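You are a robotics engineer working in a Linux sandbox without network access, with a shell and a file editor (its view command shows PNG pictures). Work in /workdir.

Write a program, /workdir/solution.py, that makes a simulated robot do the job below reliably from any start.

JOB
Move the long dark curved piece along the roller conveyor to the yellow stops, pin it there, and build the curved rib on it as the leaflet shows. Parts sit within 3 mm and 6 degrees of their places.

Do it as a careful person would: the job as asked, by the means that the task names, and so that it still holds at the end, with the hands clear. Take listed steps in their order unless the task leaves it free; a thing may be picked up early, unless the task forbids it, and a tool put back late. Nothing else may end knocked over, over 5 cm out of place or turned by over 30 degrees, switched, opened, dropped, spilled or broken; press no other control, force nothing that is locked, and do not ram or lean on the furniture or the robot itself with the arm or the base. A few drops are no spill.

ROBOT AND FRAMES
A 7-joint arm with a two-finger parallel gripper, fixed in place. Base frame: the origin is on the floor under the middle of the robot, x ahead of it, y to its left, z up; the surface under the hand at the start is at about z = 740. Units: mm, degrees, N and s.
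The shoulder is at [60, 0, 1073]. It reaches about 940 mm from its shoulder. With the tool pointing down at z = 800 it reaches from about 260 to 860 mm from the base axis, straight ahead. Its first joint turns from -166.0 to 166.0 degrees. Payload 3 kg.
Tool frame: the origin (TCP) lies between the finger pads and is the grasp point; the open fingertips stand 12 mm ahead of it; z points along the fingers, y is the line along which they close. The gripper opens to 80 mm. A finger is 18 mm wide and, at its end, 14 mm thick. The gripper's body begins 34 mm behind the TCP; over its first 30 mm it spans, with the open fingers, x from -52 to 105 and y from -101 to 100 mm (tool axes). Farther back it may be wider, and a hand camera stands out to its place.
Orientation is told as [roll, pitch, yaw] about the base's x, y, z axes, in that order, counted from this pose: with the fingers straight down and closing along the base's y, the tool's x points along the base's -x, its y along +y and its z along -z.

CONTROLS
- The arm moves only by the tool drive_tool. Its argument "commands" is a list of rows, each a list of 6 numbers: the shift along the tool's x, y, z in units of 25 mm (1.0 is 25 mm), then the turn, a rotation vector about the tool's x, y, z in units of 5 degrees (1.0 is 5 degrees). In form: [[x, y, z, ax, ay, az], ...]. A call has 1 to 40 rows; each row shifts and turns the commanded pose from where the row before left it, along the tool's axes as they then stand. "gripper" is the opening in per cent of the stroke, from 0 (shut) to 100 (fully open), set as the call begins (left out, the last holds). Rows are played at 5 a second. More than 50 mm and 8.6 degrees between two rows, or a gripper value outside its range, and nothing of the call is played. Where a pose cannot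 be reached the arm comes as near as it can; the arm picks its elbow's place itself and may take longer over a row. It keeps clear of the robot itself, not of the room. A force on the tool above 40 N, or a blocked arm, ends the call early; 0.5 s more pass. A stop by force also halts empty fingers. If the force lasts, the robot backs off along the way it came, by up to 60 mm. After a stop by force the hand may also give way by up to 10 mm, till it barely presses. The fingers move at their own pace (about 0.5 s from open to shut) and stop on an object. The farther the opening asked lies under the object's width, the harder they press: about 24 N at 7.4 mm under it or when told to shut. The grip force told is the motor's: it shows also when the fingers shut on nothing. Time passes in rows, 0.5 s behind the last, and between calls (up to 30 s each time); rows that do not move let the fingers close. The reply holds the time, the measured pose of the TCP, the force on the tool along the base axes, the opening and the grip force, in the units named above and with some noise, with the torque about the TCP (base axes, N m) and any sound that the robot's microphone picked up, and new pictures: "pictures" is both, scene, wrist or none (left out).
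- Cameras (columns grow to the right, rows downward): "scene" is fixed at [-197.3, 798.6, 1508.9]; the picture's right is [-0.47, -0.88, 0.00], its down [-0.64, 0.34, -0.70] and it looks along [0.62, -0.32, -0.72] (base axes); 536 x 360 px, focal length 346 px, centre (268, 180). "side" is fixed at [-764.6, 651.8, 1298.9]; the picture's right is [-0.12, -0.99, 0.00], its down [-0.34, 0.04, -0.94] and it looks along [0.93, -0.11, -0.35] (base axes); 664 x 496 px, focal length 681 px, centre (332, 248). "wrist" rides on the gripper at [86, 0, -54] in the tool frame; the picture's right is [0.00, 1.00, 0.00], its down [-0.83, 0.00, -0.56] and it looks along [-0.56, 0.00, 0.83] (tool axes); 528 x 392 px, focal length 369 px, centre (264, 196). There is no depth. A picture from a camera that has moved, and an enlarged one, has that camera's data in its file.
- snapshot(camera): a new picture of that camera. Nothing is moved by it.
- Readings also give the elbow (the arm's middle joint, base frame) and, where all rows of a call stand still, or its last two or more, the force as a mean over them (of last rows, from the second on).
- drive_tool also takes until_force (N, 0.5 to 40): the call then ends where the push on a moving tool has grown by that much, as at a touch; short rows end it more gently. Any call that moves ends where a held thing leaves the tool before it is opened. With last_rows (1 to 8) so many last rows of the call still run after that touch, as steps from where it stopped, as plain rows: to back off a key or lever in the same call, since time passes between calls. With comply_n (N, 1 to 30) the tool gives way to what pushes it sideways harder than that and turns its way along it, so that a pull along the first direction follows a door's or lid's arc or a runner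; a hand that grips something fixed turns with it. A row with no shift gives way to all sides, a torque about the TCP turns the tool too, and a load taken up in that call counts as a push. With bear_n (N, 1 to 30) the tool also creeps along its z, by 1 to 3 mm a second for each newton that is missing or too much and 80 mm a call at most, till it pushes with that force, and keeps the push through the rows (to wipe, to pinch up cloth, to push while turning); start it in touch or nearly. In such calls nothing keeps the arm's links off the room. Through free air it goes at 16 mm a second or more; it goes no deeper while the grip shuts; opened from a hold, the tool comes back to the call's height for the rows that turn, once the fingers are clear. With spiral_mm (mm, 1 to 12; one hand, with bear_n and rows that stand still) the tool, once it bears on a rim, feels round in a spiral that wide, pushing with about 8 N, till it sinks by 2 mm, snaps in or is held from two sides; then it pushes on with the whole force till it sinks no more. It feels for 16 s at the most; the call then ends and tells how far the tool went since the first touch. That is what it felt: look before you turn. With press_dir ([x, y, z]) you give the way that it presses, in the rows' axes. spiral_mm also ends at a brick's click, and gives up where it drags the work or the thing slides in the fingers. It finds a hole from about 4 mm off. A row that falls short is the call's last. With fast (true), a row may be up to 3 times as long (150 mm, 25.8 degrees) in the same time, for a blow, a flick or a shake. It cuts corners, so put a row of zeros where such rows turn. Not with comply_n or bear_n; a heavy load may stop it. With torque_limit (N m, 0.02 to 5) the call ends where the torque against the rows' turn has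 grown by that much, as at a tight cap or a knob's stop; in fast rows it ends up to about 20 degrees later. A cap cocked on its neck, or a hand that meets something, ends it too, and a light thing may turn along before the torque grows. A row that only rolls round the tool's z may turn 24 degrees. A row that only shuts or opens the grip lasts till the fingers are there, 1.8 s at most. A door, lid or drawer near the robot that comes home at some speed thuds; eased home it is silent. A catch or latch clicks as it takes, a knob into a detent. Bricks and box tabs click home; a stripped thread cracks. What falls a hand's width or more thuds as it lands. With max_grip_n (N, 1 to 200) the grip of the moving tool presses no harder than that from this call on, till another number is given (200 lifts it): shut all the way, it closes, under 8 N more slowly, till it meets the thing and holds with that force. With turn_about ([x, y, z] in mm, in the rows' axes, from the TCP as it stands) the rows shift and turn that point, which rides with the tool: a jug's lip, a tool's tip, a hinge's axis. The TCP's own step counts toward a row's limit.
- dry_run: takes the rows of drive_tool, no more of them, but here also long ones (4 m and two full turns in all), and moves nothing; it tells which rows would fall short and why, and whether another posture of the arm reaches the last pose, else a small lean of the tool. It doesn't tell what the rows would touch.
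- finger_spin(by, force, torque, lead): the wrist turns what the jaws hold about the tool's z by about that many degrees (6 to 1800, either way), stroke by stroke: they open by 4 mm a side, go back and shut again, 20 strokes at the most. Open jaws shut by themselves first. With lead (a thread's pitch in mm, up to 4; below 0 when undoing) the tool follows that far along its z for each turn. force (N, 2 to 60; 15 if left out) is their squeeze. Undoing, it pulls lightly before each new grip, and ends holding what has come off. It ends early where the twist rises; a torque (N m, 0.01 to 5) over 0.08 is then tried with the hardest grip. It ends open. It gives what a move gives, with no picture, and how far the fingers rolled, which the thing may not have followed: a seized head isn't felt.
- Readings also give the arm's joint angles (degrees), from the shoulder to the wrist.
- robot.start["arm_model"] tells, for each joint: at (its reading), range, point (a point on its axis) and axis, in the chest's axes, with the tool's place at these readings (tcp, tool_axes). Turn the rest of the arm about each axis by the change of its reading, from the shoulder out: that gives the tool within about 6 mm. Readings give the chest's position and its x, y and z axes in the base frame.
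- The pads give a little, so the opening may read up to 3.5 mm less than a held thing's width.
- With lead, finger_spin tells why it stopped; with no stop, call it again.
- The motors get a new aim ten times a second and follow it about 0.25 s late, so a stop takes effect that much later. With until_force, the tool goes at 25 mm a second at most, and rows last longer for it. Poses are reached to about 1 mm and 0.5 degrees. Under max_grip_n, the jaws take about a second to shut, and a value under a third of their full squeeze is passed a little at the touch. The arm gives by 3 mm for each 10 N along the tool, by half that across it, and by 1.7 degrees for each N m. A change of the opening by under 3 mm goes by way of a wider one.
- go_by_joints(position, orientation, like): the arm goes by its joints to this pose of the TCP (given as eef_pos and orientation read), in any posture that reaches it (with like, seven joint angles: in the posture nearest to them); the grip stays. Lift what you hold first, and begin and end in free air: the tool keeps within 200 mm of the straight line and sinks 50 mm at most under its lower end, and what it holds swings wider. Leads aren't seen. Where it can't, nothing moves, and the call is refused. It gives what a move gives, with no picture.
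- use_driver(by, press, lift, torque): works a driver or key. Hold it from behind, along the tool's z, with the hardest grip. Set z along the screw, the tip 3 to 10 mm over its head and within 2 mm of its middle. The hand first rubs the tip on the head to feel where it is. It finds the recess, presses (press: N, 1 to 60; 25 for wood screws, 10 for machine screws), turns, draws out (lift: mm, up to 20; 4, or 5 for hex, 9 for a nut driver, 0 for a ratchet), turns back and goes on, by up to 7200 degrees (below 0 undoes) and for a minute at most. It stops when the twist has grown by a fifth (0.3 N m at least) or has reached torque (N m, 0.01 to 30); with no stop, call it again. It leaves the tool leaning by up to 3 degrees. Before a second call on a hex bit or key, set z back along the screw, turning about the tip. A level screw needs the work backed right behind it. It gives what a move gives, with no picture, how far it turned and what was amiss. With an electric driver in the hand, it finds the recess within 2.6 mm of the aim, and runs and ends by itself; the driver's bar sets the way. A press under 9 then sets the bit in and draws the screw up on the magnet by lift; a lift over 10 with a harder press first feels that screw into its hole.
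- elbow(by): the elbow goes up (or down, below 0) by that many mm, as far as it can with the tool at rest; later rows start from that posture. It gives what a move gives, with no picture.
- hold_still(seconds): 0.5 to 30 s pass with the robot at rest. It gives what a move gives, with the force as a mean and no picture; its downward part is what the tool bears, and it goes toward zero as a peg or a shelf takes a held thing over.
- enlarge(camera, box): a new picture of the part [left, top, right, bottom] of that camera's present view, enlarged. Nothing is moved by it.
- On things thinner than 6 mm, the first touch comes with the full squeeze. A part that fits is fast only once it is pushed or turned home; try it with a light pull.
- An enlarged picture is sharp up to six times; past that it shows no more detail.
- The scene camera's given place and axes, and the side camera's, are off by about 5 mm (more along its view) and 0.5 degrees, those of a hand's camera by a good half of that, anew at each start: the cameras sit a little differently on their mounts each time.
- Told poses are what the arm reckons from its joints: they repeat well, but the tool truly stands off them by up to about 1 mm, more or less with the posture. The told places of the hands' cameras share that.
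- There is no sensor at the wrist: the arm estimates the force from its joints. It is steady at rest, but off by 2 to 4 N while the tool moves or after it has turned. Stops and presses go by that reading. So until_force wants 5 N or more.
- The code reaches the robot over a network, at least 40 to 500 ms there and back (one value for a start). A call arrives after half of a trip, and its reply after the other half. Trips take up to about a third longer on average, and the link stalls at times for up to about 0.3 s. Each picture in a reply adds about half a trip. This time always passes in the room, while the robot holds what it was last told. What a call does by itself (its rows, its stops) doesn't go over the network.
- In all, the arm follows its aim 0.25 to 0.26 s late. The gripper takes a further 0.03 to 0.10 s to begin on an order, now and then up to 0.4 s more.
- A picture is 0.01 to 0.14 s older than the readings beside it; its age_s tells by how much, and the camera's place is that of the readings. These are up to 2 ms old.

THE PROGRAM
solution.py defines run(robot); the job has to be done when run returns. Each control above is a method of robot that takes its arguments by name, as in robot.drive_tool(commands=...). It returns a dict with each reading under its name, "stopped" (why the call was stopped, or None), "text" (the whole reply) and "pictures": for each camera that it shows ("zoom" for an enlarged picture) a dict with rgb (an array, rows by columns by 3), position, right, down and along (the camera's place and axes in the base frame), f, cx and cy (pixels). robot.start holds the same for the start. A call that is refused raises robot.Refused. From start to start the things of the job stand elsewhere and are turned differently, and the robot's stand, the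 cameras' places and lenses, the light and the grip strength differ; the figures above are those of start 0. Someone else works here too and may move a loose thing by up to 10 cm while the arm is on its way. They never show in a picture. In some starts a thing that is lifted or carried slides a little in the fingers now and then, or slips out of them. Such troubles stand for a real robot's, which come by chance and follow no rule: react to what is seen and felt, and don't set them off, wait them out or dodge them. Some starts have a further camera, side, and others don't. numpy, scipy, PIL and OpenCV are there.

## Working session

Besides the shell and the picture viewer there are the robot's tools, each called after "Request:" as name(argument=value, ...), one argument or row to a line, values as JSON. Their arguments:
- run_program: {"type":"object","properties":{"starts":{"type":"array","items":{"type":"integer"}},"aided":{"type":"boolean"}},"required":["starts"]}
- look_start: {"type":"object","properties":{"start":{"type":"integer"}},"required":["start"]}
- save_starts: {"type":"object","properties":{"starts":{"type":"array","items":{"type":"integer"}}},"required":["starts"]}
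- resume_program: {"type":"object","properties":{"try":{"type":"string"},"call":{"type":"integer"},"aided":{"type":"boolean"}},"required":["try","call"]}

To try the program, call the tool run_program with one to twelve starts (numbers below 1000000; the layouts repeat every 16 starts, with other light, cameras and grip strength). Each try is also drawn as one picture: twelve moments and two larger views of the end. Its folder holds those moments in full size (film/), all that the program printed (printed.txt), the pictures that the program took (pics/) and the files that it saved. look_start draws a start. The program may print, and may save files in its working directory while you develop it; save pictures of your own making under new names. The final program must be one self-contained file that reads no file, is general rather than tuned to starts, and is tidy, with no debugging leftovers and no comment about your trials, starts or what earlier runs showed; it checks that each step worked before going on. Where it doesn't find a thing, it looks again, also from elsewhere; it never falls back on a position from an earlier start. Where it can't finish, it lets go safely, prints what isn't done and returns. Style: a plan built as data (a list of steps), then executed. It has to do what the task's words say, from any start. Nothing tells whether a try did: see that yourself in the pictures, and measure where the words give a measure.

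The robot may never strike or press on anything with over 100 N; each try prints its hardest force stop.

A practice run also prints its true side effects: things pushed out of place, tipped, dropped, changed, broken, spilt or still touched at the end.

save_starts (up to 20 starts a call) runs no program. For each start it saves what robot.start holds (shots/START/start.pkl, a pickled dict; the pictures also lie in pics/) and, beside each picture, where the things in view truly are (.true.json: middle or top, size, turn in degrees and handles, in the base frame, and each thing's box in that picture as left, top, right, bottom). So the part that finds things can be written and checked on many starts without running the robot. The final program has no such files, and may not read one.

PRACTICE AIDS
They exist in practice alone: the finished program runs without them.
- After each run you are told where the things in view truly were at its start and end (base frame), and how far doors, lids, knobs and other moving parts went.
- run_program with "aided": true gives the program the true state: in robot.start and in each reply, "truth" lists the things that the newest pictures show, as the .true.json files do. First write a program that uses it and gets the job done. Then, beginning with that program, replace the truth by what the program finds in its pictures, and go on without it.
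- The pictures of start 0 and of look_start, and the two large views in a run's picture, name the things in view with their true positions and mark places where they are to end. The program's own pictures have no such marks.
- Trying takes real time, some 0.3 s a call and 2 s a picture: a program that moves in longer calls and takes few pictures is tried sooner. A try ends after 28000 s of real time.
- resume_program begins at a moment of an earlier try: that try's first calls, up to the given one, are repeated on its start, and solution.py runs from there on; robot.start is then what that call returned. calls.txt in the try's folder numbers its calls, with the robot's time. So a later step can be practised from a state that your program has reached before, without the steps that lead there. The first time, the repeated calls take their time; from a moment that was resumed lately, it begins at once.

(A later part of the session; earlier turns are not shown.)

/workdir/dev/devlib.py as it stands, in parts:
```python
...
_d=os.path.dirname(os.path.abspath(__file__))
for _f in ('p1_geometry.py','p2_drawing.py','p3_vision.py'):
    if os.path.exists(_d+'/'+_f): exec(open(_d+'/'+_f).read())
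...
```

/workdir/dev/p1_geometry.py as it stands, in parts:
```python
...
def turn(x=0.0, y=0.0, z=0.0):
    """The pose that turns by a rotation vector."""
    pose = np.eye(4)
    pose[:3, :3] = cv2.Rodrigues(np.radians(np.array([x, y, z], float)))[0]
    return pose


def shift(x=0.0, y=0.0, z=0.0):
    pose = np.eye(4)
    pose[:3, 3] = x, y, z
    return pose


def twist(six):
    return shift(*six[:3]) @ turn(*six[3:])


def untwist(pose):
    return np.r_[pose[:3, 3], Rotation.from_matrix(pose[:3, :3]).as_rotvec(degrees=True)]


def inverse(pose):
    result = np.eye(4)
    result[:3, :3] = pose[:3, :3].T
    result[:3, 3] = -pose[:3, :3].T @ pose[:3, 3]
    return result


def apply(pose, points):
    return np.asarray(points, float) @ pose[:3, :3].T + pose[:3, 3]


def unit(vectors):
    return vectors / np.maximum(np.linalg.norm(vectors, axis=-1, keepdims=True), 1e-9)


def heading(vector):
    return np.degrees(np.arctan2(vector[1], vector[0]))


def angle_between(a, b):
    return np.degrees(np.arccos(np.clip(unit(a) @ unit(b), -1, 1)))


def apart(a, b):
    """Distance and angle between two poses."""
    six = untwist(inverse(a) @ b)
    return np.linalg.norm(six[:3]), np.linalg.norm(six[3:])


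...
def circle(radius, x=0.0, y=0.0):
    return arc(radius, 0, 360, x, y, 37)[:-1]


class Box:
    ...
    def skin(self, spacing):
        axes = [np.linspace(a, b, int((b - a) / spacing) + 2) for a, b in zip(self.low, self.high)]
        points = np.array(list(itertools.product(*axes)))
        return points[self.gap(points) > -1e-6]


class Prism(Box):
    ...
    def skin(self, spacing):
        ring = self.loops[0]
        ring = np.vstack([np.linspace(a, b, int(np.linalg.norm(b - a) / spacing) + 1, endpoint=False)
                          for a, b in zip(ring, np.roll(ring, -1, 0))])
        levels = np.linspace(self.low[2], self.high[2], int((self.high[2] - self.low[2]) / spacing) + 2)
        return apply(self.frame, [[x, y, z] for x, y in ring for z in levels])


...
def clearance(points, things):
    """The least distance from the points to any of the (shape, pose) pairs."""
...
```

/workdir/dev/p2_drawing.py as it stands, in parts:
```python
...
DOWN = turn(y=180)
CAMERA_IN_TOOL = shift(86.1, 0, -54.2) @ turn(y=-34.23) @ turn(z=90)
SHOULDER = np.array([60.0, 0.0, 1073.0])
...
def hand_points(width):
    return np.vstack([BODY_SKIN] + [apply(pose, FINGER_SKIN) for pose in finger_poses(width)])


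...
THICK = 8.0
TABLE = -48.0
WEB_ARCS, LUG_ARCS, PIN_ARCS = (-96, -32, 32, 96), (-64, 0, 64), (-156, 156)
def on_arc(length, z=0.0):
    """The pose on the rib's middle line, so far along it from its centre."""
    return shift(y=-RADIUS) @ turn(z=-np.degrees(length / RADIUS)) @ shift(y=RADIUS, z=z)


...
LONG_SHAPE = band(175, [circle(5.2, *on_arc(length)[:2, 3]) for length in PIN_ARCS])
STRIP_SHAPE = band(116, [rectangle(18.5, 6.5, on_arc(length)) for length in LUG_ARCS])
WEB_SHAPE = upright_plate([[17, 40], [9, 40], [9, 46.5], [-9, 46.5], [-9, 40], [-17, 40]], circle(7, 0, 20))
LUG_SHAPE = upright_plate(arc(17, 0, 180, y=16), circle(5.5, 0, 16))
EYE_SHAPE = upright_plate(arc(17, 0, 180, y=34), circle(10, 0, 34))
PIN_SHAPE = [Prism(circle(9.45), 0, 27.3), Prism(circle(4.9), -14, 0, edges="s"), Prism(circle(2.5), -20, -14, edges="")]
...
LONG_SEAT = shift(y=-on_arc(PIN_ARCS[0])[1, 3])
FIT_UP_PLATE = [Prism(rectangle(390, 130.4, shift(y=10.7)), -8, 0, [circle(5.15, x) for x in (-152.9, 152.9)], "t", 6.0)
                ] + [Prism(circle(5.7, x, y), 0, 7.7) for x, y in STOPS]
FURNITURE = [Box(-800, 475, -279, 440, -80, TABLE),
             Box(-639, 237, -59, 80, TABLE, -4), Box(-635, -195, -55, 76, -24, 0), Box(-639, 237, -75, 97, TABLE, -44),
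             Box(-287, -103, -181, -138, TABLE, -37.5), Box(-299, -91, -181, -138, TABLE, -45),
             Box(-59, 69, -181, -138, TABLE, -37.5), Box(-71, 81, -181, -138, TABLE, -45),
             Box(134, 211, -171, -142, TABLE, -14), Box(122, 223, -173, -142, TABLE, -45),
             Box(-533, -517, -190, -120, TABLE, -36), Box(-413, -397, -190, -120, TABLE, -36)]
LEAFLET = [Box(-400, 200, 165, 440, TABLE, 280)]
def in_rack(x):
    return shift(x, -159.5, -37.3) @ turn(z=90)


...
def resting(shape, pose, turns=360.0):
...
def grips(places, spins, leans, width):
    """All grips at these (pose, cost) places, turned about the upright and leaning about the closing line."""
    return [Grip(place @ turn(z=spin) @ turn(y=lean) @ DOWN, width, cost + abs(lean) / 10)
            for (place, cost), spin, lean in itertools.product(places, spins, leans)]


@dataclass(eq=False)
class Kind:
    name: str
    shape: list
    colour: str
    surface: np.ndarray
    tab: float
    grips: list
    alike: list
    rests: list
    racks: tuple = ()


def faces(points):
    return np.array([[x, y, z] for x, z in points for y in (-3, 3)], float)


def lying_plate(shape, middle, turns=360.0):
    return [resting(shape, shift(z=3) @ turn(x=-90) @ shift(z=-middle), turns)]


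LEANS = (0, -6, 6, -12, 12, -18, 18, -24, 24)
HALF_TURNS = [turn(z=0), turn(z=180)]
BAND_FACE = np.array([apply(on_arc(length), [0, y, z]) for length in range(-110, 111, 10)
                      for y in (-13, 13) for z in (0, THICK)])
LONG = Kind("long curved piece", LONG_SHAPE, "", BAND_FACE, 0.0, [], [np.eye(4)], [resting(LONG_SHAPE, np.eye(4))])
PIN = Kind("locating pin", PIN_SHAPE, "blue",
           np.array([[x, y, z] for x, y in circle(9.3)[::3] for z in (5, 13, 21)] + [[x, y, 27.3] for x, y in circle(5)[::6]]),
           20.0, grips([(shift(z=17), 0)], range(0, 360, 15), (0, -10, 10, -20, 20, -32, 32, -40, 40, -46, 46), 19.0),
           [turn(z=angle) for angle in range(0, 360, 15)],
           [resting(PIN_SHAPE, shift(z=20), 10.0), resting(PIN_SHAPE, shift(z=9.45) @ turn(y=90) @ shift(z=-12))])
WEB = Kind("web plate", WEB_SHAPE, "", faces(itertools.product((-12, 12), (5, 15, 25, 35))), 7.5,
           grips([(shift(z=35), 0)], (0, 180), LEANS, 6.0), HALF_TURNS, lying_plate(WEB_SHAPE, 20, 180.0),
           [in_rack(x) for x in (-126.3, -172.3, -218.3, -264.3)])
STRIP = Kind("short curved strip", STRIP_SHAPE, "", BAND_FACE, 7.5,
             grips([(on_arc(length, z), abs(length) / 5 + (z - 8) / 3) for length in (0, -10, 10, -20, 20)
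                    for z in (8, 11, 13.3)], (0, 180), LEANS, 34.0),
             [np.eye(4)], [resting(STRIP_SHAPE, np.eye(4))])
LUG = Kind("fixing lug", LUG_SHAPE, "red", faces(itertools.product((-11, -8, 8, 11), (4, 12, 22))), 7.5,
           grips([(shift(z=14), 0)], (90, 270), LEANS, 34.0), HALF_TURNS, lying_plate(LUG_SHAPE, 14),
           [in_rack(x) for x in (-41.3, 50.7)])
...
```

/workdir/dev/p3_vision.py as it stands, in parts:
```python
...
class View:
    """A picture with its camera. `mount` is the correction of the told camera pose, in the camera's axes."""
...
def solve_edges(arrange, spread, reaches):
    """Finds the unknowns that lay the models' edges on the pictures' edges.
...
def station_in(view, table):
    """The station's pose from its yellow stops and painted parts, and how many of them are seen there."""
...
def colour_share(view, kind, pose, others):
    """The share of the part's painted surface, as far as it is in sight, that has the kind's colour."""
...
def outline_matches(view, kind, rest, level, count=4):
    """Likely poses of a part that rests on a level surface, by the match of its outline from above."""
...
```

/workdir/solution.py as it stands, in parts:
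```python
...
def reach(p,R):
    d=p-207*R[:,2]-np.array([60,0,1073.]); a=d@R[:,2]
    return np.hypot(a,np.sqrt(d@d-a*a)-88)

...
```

```bash
cd /workdir/dev; cat > p4_arm.py <<'E'


# ---------------------------------------------------------------- the arm

UP = np.array([0.0, 0.0, 1.0])
ROW_UNITS = np.array([25, 25, 25, 5, 5, 5])
STROKE = 80.0


class Trouble(Exception):
    """Something did not go as it should."""


def stretch(tool):
    """How far the upper arm and the forearm have to span for this pose of the tool."""
    wrist = tool[:3, 3] - 207 * tool[:3, 2] - SHOULDER
    along = wrist @ tool[:3, 2]
    return np.hypot(along, np.sqrt(wrist @ wrist - along ** 2) - 88)


def lean_and_yaw(tool):
    """The tool's lean as a rotation vector, and its yaw from the direction that points away from the robot."""
    lean = unit(np.cross(tool[:3, 2], UP)) * angle_between(-tool[:3, 2], UP)
    yaw = heading((turn(*-lean) @ tool @ DOWN)[:3, 0]) - heading(tool[:3, 3] - SHOULDER)
    return lean, (yaw + 135) % 360 - 135


def strain(tool):
    """How awkward a pose of the tool is for the arm; infinite where it is out of reach."""
    span, yaw = stretch(tool), lean_and_yaw(tool)[1]
    if not 230 < span < 714 or abs(yaw - 45) > 150:
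        return np.inf
    return max(0.0, span - 690) / 8 + (abs(yaw - 20) / 90) ** 2


def way(start, end, step):
    """Poses on the straight way to `end`, in steps that one row can take; the yaw stays in the wrist's range."""
    ends = []
    for tool in (start, end):
        lean, yaw = lean_and_yaw(tool)
        ends.append(np.r_[tool[:3, 3], lean, yaw + heading(tool[:3, 3] - SHOULDER)])
    change = ends[1] - ends[0]
    count = int(max(np.linalg.norm(change[:3]) / step, (np.linalg.norm(change[3:6]) + abs(change[6])) / 8)) + 1
    return [twist(state[:6]) @ turn(z=state[6]) @ DOWN for state in np.linspace(*ends, count + 1)[1:]]


def raised(pose, height):
    return shift(z=height) @ pose


class Arm:
    """The robot's controls in terms of poses, with the latest readings."""

    def __init__(self, robot):
        self.robot = robot
        self.mount = np.eye(4)
        self.read(robot.start)

    def read(self, reply):
        self.pose = shift(*reply["eef_pos"])
        self.pose[:3, :3] = Rotation.from_euler("xyz", reply["orientation"], degrees=True).as_matrix() @ DOWN[:3, :3]
        self.width, self.force, self.stopped = reply["width"], np.array(reply["force"]), reply["stopped"]
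        return reply

    def rows(self, poses):
        return [list(map(float, untwist(inverse(a) @ b) / ROW_UNITS)) for a, b in zip([self.pose] + poses, poses)]

    def move(self, *targets, step=40.0, **options):
        """Goes straight to each pose in turn, with a short rest at each, until something stops it."""
        legs = zip((self.pose,) + targets, targets)
        rows = self.rows([pose for start, end in legs for pose in way(start, end, step) + [end]])
        for first in range(0, len(rows), 40):
            self.read(self.robot.drive_tool(commands=rows[first:first + 40], **options))
            if self.stopped:
                break

    def go(self, *targets, **options):
        """A move that has to arrive."""
        self.move(*targets, **options)
        if self.stopped or max(apart(self.pose, targets[-1])) > 4:
            raise Trouble(f"the arm did not arrive ({self.stopped or 'out of reach'})")

    def settle(self, target):
        """Goes to a pose close by as exactly as the arm can."""
        for _ in range(4):
            self.go(target, step=15)
            if np.linalg.norm((self.pose - target)[:2, 3]) < 0.6 and apart(self.pose, target)[1] < 0.35:
                break

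    def lower(self, depth, force):
        """Goes straight down until it meets that force; gives the way that was left."""
        target = raised(self.pose, -depth)
        self.move(target, step=4.0, until_force=force)
        return self.pose[2, 3] - target[2, 3]

    def stand(self, rows=1, **options):
        return self.read(self.robot.drive_tool(commands=[[0.0] * 6] * rows, **options))

    def open(self, width):
        self.stand(3, gripper=float(min(100.0, 100 * width / STROKE)))

    def look(self):
        return View(self.stand(pictures="wrist")["pictures"]["wrist"], self.mount, self.width)
E
cat > p5_job.py <<'E'


# ---------------------------------------------------------------- the worker: moving and looking

TABLE_HEIGHT = 740.0
TRAVEL_MARGIN = 10.0
HOVER = 50.0
FINGER_PLAY = 14.0
SEARCH_SPOTS = [np.array([x, y, TABLE]) for x in (-690, -460, -230, 0, 230) for y in (-160, 40)]


@dataclass(eq=False)
class Part:
    kind: Kind
    pose: np.ndarray
    fitted: bool = False

    @property
    def middle(self):
        return apply(self.pose, self.kind.surface.mean(0))


class Worker:
    """The arm together with what is known of the bench."""

    def __init__(self, robot):
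        self.arm = Arm(robot)
        self.first_views = [View(picture) for picture in robot.start["pictures"].values()]
        self.station = None
        self.parts = []
        self.seated = {}
        self.held = self.in_hand = None

    def things(self, *without):
        """All that is known to be there, as (shape, pose) pairs."""
        fixed = [] if self.station is None else [(FURNITURE + FIT_UP_PLATE, self.station)]
        return fixed + [(part.kind.shape, part.pose) for part in self.parts if part not in without]

    def room(self, points, tools, *without):
        """The least clearance of points that ride with the tool, over these poses of it."""
        things = self.things(self.held, *without) + ([] if self.station is None else [(LEAFLET, self.station)])
        return min(clearance(apply(tool, points), things) for tool in tools)

    def travel(self, target):
        """Goes up, across and down to a pose, on the lowest level that keeps the hand and its load clear."""
        points = hand_points(self.arm.width)
        if self.held:
            points = np.vstack([points, apply(self.in_hand, skin(self.held.kind.shape))])
        ends = self.arm.pose, target
        lowest = min(end[2, 3] for end in ends)
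        for level in np.arange(lowest, lowest + 400, 15):
            first, second = [raised(end, max(0.0, level - end[2, 3])) for end in ends]
            if self.room(points, [first, second]) > TRAVEL_MARGIN < self.room(points, way(first, second, 20)):
                corners = [corner for corner, end in zip((first, second), ends) if corner[2, 3] > end[2, 3] + 0.1]
                return self.arm.go(*corners, target)
        raise Trouble("there is no free way for the hand")

    def look_at(self, point, distance, yaw=0.0, pitch=15.0):
        """A picture of a point, from the robot's side of it turned by `yaw`; pitch 34 looks straight down."""
        camera = (CAMERA_IN_TOOL @ shift(z=distance))[:3, 3]
        for lean in range(0, 45, 4):
            tool = (shift(*point) @ turn(z=heading(point - SHOULDER)) @ turn(y=-lean) @ turn(z=yaw) @ turn(y=pitch)
                    @ DOWN @ shift(*-camera))
            if strain(tool) < np.inf and stretch(tool) < 695 and self.room(hand_points(STROKE), [tool]) > 20:
                self.travel(tool)
                return self.arm.look()
        raise Trouble("there is no place to look from")

    def measure(self, part, views, spread, reach=3.0):
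        """Corrects a part's pose by the views, and tells whether they show the part there."""
        others = self.things(part)
        pose, support = fit_pose(part.kind.shape, part.pose, views, spread, others, reach)
        if support < 0.6 or colour_share(views[-1], part.kind, pose, others) < 0.5:
            return False
        part.pose = pose
        return True

    def sightings(self, view, kind):
        """The parts of a kind that a view seems to show and that are not yet known, the likeliest first."""
        found = []
        for rest, level in itertools.product(kind.rests, kind.levels):
            for _, guess in outline_matches(view, kind, rest, self.station[2, 3] + level):
                if clearance(apply(guess, kind.surface), self.things()) > -5:
                    pose, support = fit_pose(kind.shape, guess, [view], (3, 3, 3, 4, 4, 4), self.things(), 4.0)
                    if support > 0.5 and colour_share(view, kind, pose, self.things()) > 0.5:
                        found.append((support, Part(kind, pose)))
        return [part for _, part in sorted(found, key=lambda pair: -pair[0])]

    def search(self, kind, near):
        """Looks over the bench, first around a point of the station, until a new part of this kind is found."""
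        for spot in [np.array(near, float)] + sorted(SEARCH_SPOTS, key=lambda spot: np.linalg.norm(spot - near)):
            view = self.look_at(apply(self.station, spot), 360, pitch=25)
            count = len(self.parts)
            for part in self.sightings(view, kind):
                if clearance(apply(part.pose, kind.surface), self.things()) > -2:
                    views = [view, self.look_at(part.middle, kind.sight, pitch=-5)]
                    if self.measure(part, views, (4, 4, 4, 6, 6, 4), 5.0):
                        self.parts.append(part)
            if len(self.parts) > count:
                return
        raise Trouble(f"no {kind.name} is to be seen")

    def loose(self, kind):
        """A part of this kind that is not yet fitted."""
        def known():
            return [part for part in self.parts if part.kind is kind and not part.fitted]
        if not known():
            self.search(kind, kind.store)
        return known()[0]

    # ------------------------------------------------------------ gripping

    def choose_grip(self, part, suits):
        """The easiest grip on a part that leaves room for the open hand and that `suits` the work."""
        rated = sorted(((grip.cost + strain(part.pose @ grip.tool), index) for index, grip in enumerate(part.kind.grips)))
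        for margin in (4.0, 1.0):
            best, least = None, np.inf
            for cost, index in rated:
                grip = part.kind.grips[index]
                if cost >= least:
                    break
                tools = [raised(part.pose @ grip.tool, height) for height in (0, 15, 30)]
                if self.room(hand_points(grip.width + FINGER_PLAY), tools, part) > margin:
                    cost += suits(grip)
                    if cost < least:
                        best, least = grip, cost
            if best:
                return best
        raise Trouble(f"the {part.kind.name} cannot be gripped where it is")

    def grasp(self, part, grip):
        """Looks at the part once more from just above it, then goes down and shuts the hand on it."""
        self.arm.open(grip.width + FINGER_PLAY)
        self.travel(raised(part.pose @ grip.tool, HOVER))
        if not self.measure(part, [self.arm.look()], (2, 2, 0.7, 1, 1, 2)):
            self.parts.remove(part)
            raise Trouble(f"the {part.kind.name} is no longer where it was")
        self.arm.settle(raised(part.pose @ grip.tool, 32))
        left = self.arm.lower(self.arm.pose[2, 3] - (part.pose @ grip.tool)[2, 3], 7.0)
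        if left > 3:
            raise Trouble(f"the fingers met something on their way to the {part.kind.name}")
        if self.arm.stopped:
            self.arm.go(raised(self.arm.pose, 1.5))
        self.arm.open(0.0)
        if not -4 < self.arm.width - grip.width < 2:
            self.arm.open(grip.width + FINGER_PLAY)
            raise Trouble(f"the fingers did not close on the {part.kind.name}")
        self.held, self.in_hand = part, inverse(self.arm.pose) @ part.pose

    def release(self):
        """Opens the hand and lifts it clear."""
        self.held.pose = self.arm.pose @ self.in_hand
        self.held = None
        self.arm.open(self.arm.width + FINGER_PLAY)
        self.arm.go(raised(self.arm.pose, HOVER), step=20)


# ---------------------------------------------------------------- the steps

def find_station(worker, step):
    """Finds the fixture, and from several views of it how the hand's camera truly sits."""
    guess, score = max((station_in(view, TABLE_HEIGHT) for view in worker.first_views), key=lambda pair: pair[1])
    spots = [apply(turn(z=angle), [700, 0, TABLE_HEIGHT]) for angle in (30, 0, 60, -30, 90, -60)]
    for spot in ([apply(guess, [0, -60, 0])] if score > 2.5 else []) + spots:
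        view = worker.look_at(spot, 400)
        station, score = station_in(view, TABLE_HEIGHT)
        if score > 3.5:
            station, support = fit_pose(FIT_UP_PLATE, station, [view], (8, 8, 8, 0, 0, 2), reach=10.0)
            if support > 0.4:
                break
    else:
        raise Trouble("the fixture is not to be seen")
    worker.station = station
    worker.parts = [Part(kind, station @ rack) for kind in (WEB, LUG, EYE) for rack in kind.racks]
    views = [view] + [worker.look_at(apply(station, [x, 10, 0]), 220, yaw, pitch) for x, yaw, pitch in SURVEY]

    def arrange(unknowns):
        return [(view, view.told @ twist(unknowns[:6]), FIT_UP_PLATE, station @ twist(unknowns[6:]), view.fingers)
                for view in views]

    unknowns, support, _ = solve_edges(arrange, (3, 3, 3, 0.5, 0.5, 0.5, 5, 5, 5, 0, 0, 1), (12, 9, 6, 4, 3, 2, 1.6, 1.6))
    if support < 0.5:
        raise Trouble("the views of the fixture do not agree")
    worker.arm.mount, worker.station = twist(unknowns[:6]), station @ twist(unknowns[6:])
    worker.parts = [Part(kind, worker.station @ rack) for kind in (WEB, LUG, EYE) for rack in kind.racks]


SURVEY = [(150, -80, 0), (150, 0, -15), (150, 0, 34), (150, 100, 0), (-140, 100, 10), (-140, 0, 10)]


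def slide(worker, step):
    """Draws the long piece over the rollers and the plate to its seat, without lifting it."""
    piece = worker.loose(LONG)
    goal = worker.station @ step.seat
    for _ in range(3):
        route = [worker.station @ step.via, goal]

        def suits(grip):
            tools = [pose @ grip.tool for pose in [piece.pose] + route]
            sweep = [tool for start, end in zip(tools, tools[1:]) for tool in way(start, end, 12)]
            clear = min(worker.room(hand_points(grip.width), sweep, piece),
                        worker.room(hand_points(grip.width + FINGER_PLAY), tools[-1:], piece))
            return max(map(strain, tools[1:])) if clear > 1 else np.inf

        worker.grasp(piece, worker.choose_grip(piece, suits))
        level = [raised(pose, piece.pose[2, 3] - pose[2, 3]) @ inverse(worker.in_hand) for pose in route]
        worker.arm.move(*level, step=step.pace)
        worker.release()
        if not worker.measure(piece, [worker.arm.look(), worker.look_at(piece.middle, 300, pitch=25)],
                              (4, 4, 1, 0.3, 0.3, 2), 5.0):
            worker.parts.remove(piece)
            raise Trouble("the long piece did not come along")
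        ends = [on_arc(length)[:3, 3] for length in PIN_ARCS]
        if np.linalg.norm((apply(piece.pose, ends) - apply(goal, ends))[:, :2], axis=1).max() < step.within:
            worker.seated[step.name] = piece
            return
    raise Trouble("the long piece does not come to its place")


def fit(worker, step):
    """Picks up a part and seats it in its host."""
    part, host, kind = worker.loose(step.kind), worker.seated[step.host], step.kind

    def best_seat(grip_tool, width):
        rated = sorted((strain(host.pose @ step.seat @ spin @ grip_tool), index) for index, spin in enumerate(kind.alike))
        for cost, index in rated:
            tool = host.pose @ step.seat @ kind.alike[index] @ grip_tool
            if cost < np.inf and worker.room(hand_points(width + FINGER_PLAY), [tool, raised(tool, 20)], part) > 2:
                return cost, step.seat @ kind.alike[index]
        return np.inf, None

    grip = worker.choose_grip(part, lambda grip: best_seat(grip.tool, grip.width)[0])
    seat = best_seat(grip.tool, grip.width)[1]
    worker.grasp(part, grip)
    worker.arm.go(raised(worker.arm.pose, 15), step=8)
    for _ in range(3):
        worker.travel(raised(host.pose @ shift(y=-step.aside) @ seat @ inverse(worker.in_hand), kind.tab + 14))
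        view = worker.arm.look()
        part.pose = view.tool @ worker.in_hand
        pose, support = fit_pose(kind.shape, part.pose, [view], (1.5, 1, 1.5, 0.7, 2, 0.7), worker.things(part), 3.0, view.tool)
        if support < 0.5:
            raise Trouble(f"the {kind.name} is not seen in the hand")
        part.pose, worker.in_hand = pose, inverse(view.tool) @ pose
        if not worker.measure(host, [view], (1.5, 1.5, 1, 0.3, 0.3, 0.5)):
            raise Trouble(f"the {host.kind.name} is not where it was")
        target = host.pose @ seat @ inverse(worker.in_hand)
        worker.arm.settle(raised(target, kind.tab + 4))
        if worker.arm.lower(worker.arm.pose[2, 3] - target[2, 3] + 5, 9.0) < 5 + 2:
            break
        worker.arm.go(raised(worker.arm.pose, 12), step=8)
    else:
        raise Trouble(f"the {kind.name} does not go in")
    worker.release()
    part.pose = host.pose @ seat
    if not worker.measure(part, [worker.arm.look()], (1, 1, 2, 2, 2, 1)):
        raise Trouble(f"the {kind.name} is not seen in its place")
    part.fitted = True
    worker.seated[step.name] = part


# ---------------------------------------------------------------- the plan

@dataclass
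class Step:
    name: str
    action: callable
    kind: Kind = None
    seat: np.ndarray = None
    host: str = ""
    aside: float = 0.0
    via: np.ndarray = None
    pace: float = 0.0
    within: float = 0.0


PLAN = [
    Step("find the fixture", find_station),
    Step("long piece onto the plate", slide, LONG, shift(-45, 1), via=shift(-250, 1), pace=16, within=12),
    Step("long piece to the stops", slide, LONG, shift(0.4, 0.4) @ LONG_SEAT, via=shift(-6, -3) @ LONG_SEAT, pace=5, within=1.5),
    *[Step(f"pin {n}", fit, PIN, on_arc(length, THICK), "long piece to the stops") for n, length in enumerate(PIN_ARCS, 1)],
    *[Step(f"web {n}", fit, WEB, on_arc(length, THICK) @ turn(z=90), "long piece to the stops")
      for n, length in enumerate(WEB_ARCS, 1)],
    Step("strip", fit, STRIP, shift(z=THICK + 40), "long piece to the stops", aside=50),
    *[Step(f"lug {n}", fit, LUG, on_arc(length, THICK), "strip") for n, length in enumerate(LUG_ARCS[::2], 1)],
    Step("lifting eye", fit, EYE, on_arc(LUG_ARCS[1], THICK), "strip"),
]


def run(robot):
    worker = Worker(robot)
    for step in PLAN:
        try:
            step.action(worker, step)
        except Trouble as trouble:
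            print(f"Not done: {step.name}: {trouble}")
            return
E
python3 - <<'E'
import re
s=open('p2_drawing.py').read()
a=s.index('@dataclass(eq=False)\nclass Kind'); 
s=s[:a]+'''@dataclass(eq=False)
class Kind:
    """A kind of part.

    surface: points at which its colour is checked. tab: how deep it goes into its seat. alike: turns that leave
    it looking the same. store: where at the station it is first looked for. sight: from how far it is looked at.
    """
    name: str
    shape: list
    colour: str
    surface: np.ndarray
    tab: float
    grips: list
    alike: list
    rests: list
    store: tuple = (-100, -160, TABLE)
    sight: float = 200.0
    levels: tuple = (TABLE, 0.0)
    racks: tuple = ()


def faces(points):
    return np.array([[x, y, z] for x, z in points for y in (-3, 3)], float)


def lying_plate(shape, middle, turns=360.0):
    return [resting(shape, shift(z=3) @ turn(x=-90) @ shift(z=-middle), turns)]


LEANS = (0, -6, 6, -12, 12, -18, 18, -24, 24)
HALF_TURNS = [turn(z=0), turn(z=180)]
BAND_FACE = np.array([apply(on_arc(length), [0, y, z]) for length in range(-110, 111, 10)
                      for y in (-13, 13) for z in (0, THICK)])
LONG = Kind("long curved piece", LONG_SHAPE, "", BAND_FACE, 0.0,
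            grips([(on_arc(length, 14), abs(length) / 40) for length in range(-160, 161, 20)], (0, 180), (0,), 34.0),
            [np.eye(4)], [resting(LONG_SHAPE, np.eye(4))], store=(-420, 0, 0), sight=280, levels=(0.0,))
PIN = Kind("locating pin", PIN_SHAPE, "blue",
           np.array([[x, y, z] for x, y in circle(9.3)[::3] for z in (5, 13, 21)] + [[x, y, 27.3] for x, y in circle(5)[::6]]),
           20.0, grips([(shift(z=17), 0)], range(0, 360, 15), (0, -10, 10, -20, 20, -32, 32, -40, 40, -46, 46), 19.0),
           [turn(z=angle) for angle in range(0, 360, 15)],
           [resting(PIN_SHAPE, shift(z=20), 10.0), resting(PIN_SHAPE, shift(z=9.45) @ turn(y=90) @ shift(z=-12))],
           store=(80, -160, TABLE))
WEB = Kind("web plate", WEB_SHAPE, "", faces(itertools.product((-12, 12), (5, 15, 25, 35))), 7.5,
           grips([(shift(z=35), 0)], (0, 180), LEANS, 6.0), HALF_TURNS, lying_plate(WEB_SHAPE, 20, 180.0),
           racks=[in_rack(x) for x in (-126.3, -172.3, -218.3, -264.3)])
STRIP = Kind("short curved strip", STRIP_SHAPE, "", BAND_FACE, 7.5,
             grips([(on_arc(length, z), abs(length) / 5 + (z - 8) / 3) for length in (0, -10, 10, -20, 20)
                    for z in (8, 11, 13.3)], (0, 180), LEANS, 34.0),
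             [np.eye(4)], [resting(STRIP_SHAPE, np.eye(4))], store=(-460, -160, TABLE), sight=240,
             levels=(TABLE, TABLE + 12))
LUG = Kind("fixing lug", LUG_SHAPE, "red", faces(itertools.product((-11, -8, 8, 11), (4, 12, 22))), 7.5,
           grips([(shift(z=14), 0)], (90, 270), LEANS, 34.0), HALF_TURNS, lying_plate(LUG_SHAPE, 14),
           racks=[in_rack(x) for x in (-41.3, 50.7)])
EYE = Kind("lifting eye", EYE_SHAPE, "yellow", faces(itertools.product((-13, -5, 5, 13), (4, 12, 20))), 7.5,
           grips([(shift(z=28), 0)], (90, 270), LEANS, 34.0), HALF_TURNS, lying_plate(EYE_SHAPE, 18),
           racks=[in_rack(4.7)])
'''
open('p2_drawing.py','w').write(s)
E
cat > tail.py <<'E'


# ================================================================ development only
import pickle as _pk, time as _time, traceback as _tb
np.set_printoptions(precision=2, suppress=True, linewidth=200)
_D = {"fits": [], "views": [], "calls": [], "states": [], "w": None}
_SHAPES = {id(v): k for k, v in list(globals().items()) if k.endswith("_SHAPE") or k in ("FIT_UP_PLATE", "FINGER", "FURNITURE", "FIXED")}
_name = lambda shape: _SHAPES.get(id(shape), "FIXED")
def _rel(p):
    w = _D["w"]
    return untwist(p if w is None or w.station is None else inverse(w.station) @ p)
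_view_init = View.__init__
def _vi(self, picture, *a, **k):
    _view_init(self, picture, *a, **k); self.n = len(_D["views"]); self.args = a
    _D["views"].append(({k: v for k, v in picture.items()}, a))
View.__init__ = _vi
_fit = fit_pose
def fit_pose(shape, pose, views, spread, others=(), reach=3.0, about=None, **k):
    out = _fit(shape, pose, views, spread, others, reach, about, **k)
    _D["fits"].append(dict(shape=_name(shape), guess=pose, views=[v.n for v in views], cams=[v.pose for v in views], spread=spread,
                           others=[(_name(s), p) for s, p in others], reach=reach, about=about, pose=out[0], support=out[1]))
    print(f"   fit#{len(_D['fits'])-1} {_name(shape)} v{[v.n for v in views]} sup {out[1]:.2f} at {_rel(out[0])} moved {untwist(inverse(pose if about is None else about) @ out[0] @ inverse(pose) @ (pose if about is None else about))}")
    return out
_read = Arm.read
def _rd(self, reply):
    r = _read(self, reply)
    _D["calls"].append({k: v for k, v in reply.items() if k != "pictures"})
    extra = [l for l in reply["text"].splitlines() if ":" not in l[:16] or l.startswith(("sound", "stopped", "heard"))]
    lean, yaw = lean_and_yaw(self.pose)
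    print(f"  c{len(_D['calls'])-1} t{reply['t']:.0f} {_rel(self.pose)[:3]} lean {np.linalg.norm(lean):.1f} yaw {yaw:.1f} st {stretch(self.pose):.0f} w {self.width} f {self.force}", (self.stopped or "")[:90], " ".join(extra)[:200])
    return r
Arm.read = _rd
_winit = Worker.__init__
def _wi(self, robot):
    _D["w"] = None; _winit(self, robot); _D["w"] = self
Worker.__init__ = _wi
def _state(w):
    return dict(call=len(_D["calls"]) - 1, mount=w.arm.mount, station=w.station, parts=[(p.kind.name, p.pose, p.fitted) for p in w.parts],
                seated={k: w.parts.index(p) for k, p in w.seated.items() if p in w.parts})
def _wrap(action):
    def act(worker, step):
        _D["states"].append((step.name, _state(worker)))
        print(f"== {step.name} (call {len(_D['calls'])-1}, cpu {_time.process_time():.0f})")
        try:
            return action(worker, step)
        except Trouble as t:
            print("!! trouble:", t); _D.setdefault("troubles", []).append(f"{step.name}: {t}"); raise
        finally:
            if action.__name__ == "find_station" and worker.station is not None:
                print("   mount", untwist(worker.arm.mount), "station", untwist(worker.station))
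    return act
for _s in PLAN: _s.action = _wrap(_s.action)
_run = run
def run(robot):
    try:
        _run(robot)
    except Exception:
        print(_tb.format_exc())
    finally:
        _D["w"] = None
        _pk.dump(_D, open("log.pkl", "wb"))
        for _ in range(3): print("." * 200)
        print("TROUBLES", _D.get("troubles"), "cpu", round(_time.process_time()), "calls", len(_D["calls"]), "views", len(_D["views"]))
E
cat > build.sh <<'E'
#!/bin/bash
cd /workdir/dev
cat p1_geometry.py p2_drawing.py p3_vision.py p4_arm.py p5_job.py > final.py
if [ "$1" = final ]; then cp final.py ../solution.py; else cat final.py tail.py $@ > ../solution.py; fi
python3 -c "import sys; sys.path.insert(0,'/workdir'); import solution" && wc -l final.py
E
chmod +x build.sh; ./build.sh
```

```text
999 final.py
```

Request:
run_program(
  starts=[0],
)

```text
start 0: the program ran to its end; ended at 198 s after 116 calls; force stops 0; side effects: none; picture: runs/010_start0/film.png
truly, at the start (base frame, mm): long dark curved piece middle [327.0, 730.0, 792.0], turned -45.0 degrees; short curved strip middle [153.0, 597.0, 744.0], turned -50.0 degrees; web plate middle [333.0, 501.0, 771.0], turned 45.0 degrees; web plate middle [366.0, 469.0, 771.0], turned 45.0 degrees; web plate middle [398.0, 436.0, 771.0], turned 45.0 degrees; web plate middle [431.0, 404.0, 771.0], turned 45.0 degrees; fixing lug middle [491.0, 344.0, 764.0], turned 45.0 degrees; lifting eye middle [523.0, 311.0, 773.0], turned 45.0 degrees; fixing lug middle [556.0, 278.0, 764.0], turned 45.0 degrees; locating pin middle [623.0, 265.0, 764.0], turned -60.0 degrees; locating pin middle [556.0, 178.0, 764.0], turned -176.0 degrees
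truly, at the end (base frame, mm): long dark curved piece middle [640.0, 434.0, 792.0], turned -45.0 degrees; short curved strip middle [153.0, 597.0, 744.0], turned -50.0 degrees; web plate middle [333.0, 501.0, 771.0], turned 45.0 degrees; web plate middle [366.0, 469.0, 771.0], turned 45.0 degrees; web plate middle [398.0, 436.0, 771.0], turned 45.0 degrees; web plate middle [577.0, 506.0, 816.0], turned 57.0 degrees; fixing lug middle [491.0, 344.0, 764.0], turned 45.0 degrees; lifting eye middle [523.0, 311.0, 773.0], turned 45.0 degrees; fixing lug middle [556.0, 278.0, 764.0], turned 45.0 degrees; locating pin middle [525.0, 535.0, 800.0], turned -40.0 degrees; locating pin middle [741.0, 319.0, 800.0], turned 178.0 degrees; conveyor roller middle [484.0, 590.0, 776.0], turned to 1570.8 degrees (shut 0.0, open 360.0); conveyor roller middle [456.0, 619.0, 776.0], turned to 492.1 degrees (shut 0.0, open 360.0); conveyor roller middle [428.0, 647.0, 776.0], turned to 388.4 degrees (shut 0.0, open 360.0); curved rib leaflet middle [760.0, 703.0, 873.0], turned -49.0 degrees; conveyor roller middle [400.0, 675.0, 776.0], turned to 445.8 degrees (shut 0.0, open 360.0)
truly, parts that move: conveyor roller turns from 0 (shut) to 360 (open) degrees: 0 at the start, 0 to 1570.8 on the way, 1570.8 at the end; conveyor roller turns from 0 (shut) to 360 (open) degrees: 0 at the start, 0 to 492.1 on the way, 492.1 at the end; conveyor roller turns from 0 (shut) to 360 (open) degrees: 0 at the start, 0 to 388.4 on the way, 388.4 at the end; conveyor roller turns from 0 (shut) to 360 (open) degrees: 0 at the start, 0 to 1570.8 on the way, 1570.8 at the end; conveyor roller turns from 0 (shut) to 360 (open) degrees: -0 at the start, -0.7 to 445.8 on the way, 445.8 at the end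; conveyor roller turns from 0 (shut) to 360 (open) degrees: -0 at the start, -1 to 546.3 on the way, 546.3 at the end; conveyor roller turns from 0 (shut) to 360 (open) degrees: -0 at the start, -1 to -0 on the way, -1 at the end; conveyor roller turns from 0 (shut) to 360 (open) degrees: -0.4 at the start, -0.4 to -0.4 on the way, -0.4 at the end
.8 f [ 0.3 -0.4 -2.9]  joints allow a turn about the tool's z of: [150.0, -220.0]
   fit#39 WEB_SHAPE v[33] sup 0.87 at [-95.74  16.59  31.74  -0.19   0.7  101.89] moved [ 0.43  0.13 -1.   -0.04 -0.18  0.02]
   fit#40 LONG_SHAPE v[33] sup 0.98 at [ 0.58 27.19 -0.16 -0.8  -0.05 -0.  ] moved [ 0.03 -0.24 -0.17  0.11 -0.08  0.18]
  c110 t191 [-94.81  18.5   54.13] lean 0.9 yaw 13.1 st 641 w 5.8 f [-0.1  1.6 -3. ]  joints allow a turn about the tool's z of: [150.0, -220.0]
  c111 t192 [-94.74  18.71  53.83] lean 1.5 yaw 13.1 st 644 w 5.8 f [-0.7  1.8 -2.8]  joints allow a turn about the tool's z of: [150.0, -220.0]
  c112 t193 [-94.81  18.07  52.93] lean 1.1 yaw 13.1 st 642 w 5.8 f [-0.9  0.6 -1.5]  joints allow a turn about the tool's z of: [150.0, -220.0]
  c113 t195 [-94.81  18.5   42.73] lean 1.0 yaw 13.1 st 642 w 5.8 f [-0.4 -1.2  1.7] stopped in row 5: the force on the tool changed by as much as was asked; the commanded pos joints allow a turn about the tool's z of: [150.0, -220.0] stopped in row 5: the force on the tool changed by as much as was asked; the commanded pose now lies on the row's line, as far along as the t
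  c114 t196 [-94.88  18.57  42.73] lean 1.0 yaw 13.1 st 642 w 19.6 f [-0.4 -1.4  0.8]  joints allow a turn about the tool's z of: [150.0, -220.0]
  c115 t197 [-94.6   18.43  92.33] lean 1.0 yaw 13.3 st 641 w 19.6 f [ 1.5 -1.8  0.6]  joints allow a turn about the tool's z of: [140.0, -220.0]
  c116 t198 [-94.67  18.5   92.33] lean 1.0 yaw 13.2 st 641 w 19.6 f [ 1.4 -1.7  0.4]  joints allow a turn about the tool's z of: [140.0, -220.0]
   fit#41 WEB_SHAPE v[34] sup 0.95 at [-94.62  16.65   8.7   -0.26   0.16 102.4 ] moved [-0.47  0.02  0.8  -0.15 -0.53  0.17]
!! trouble: the web plate is not seen in its place
Not done: web 1: the web plate is not seen in its place
........................................................................................................................................................................................................
........................................................................................................................................................................................................
........................................................................................................................................................................................................
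TROUBLES ['web 1: the web plate is not seen in its place'] cpu 24 calls 117 views 35
```

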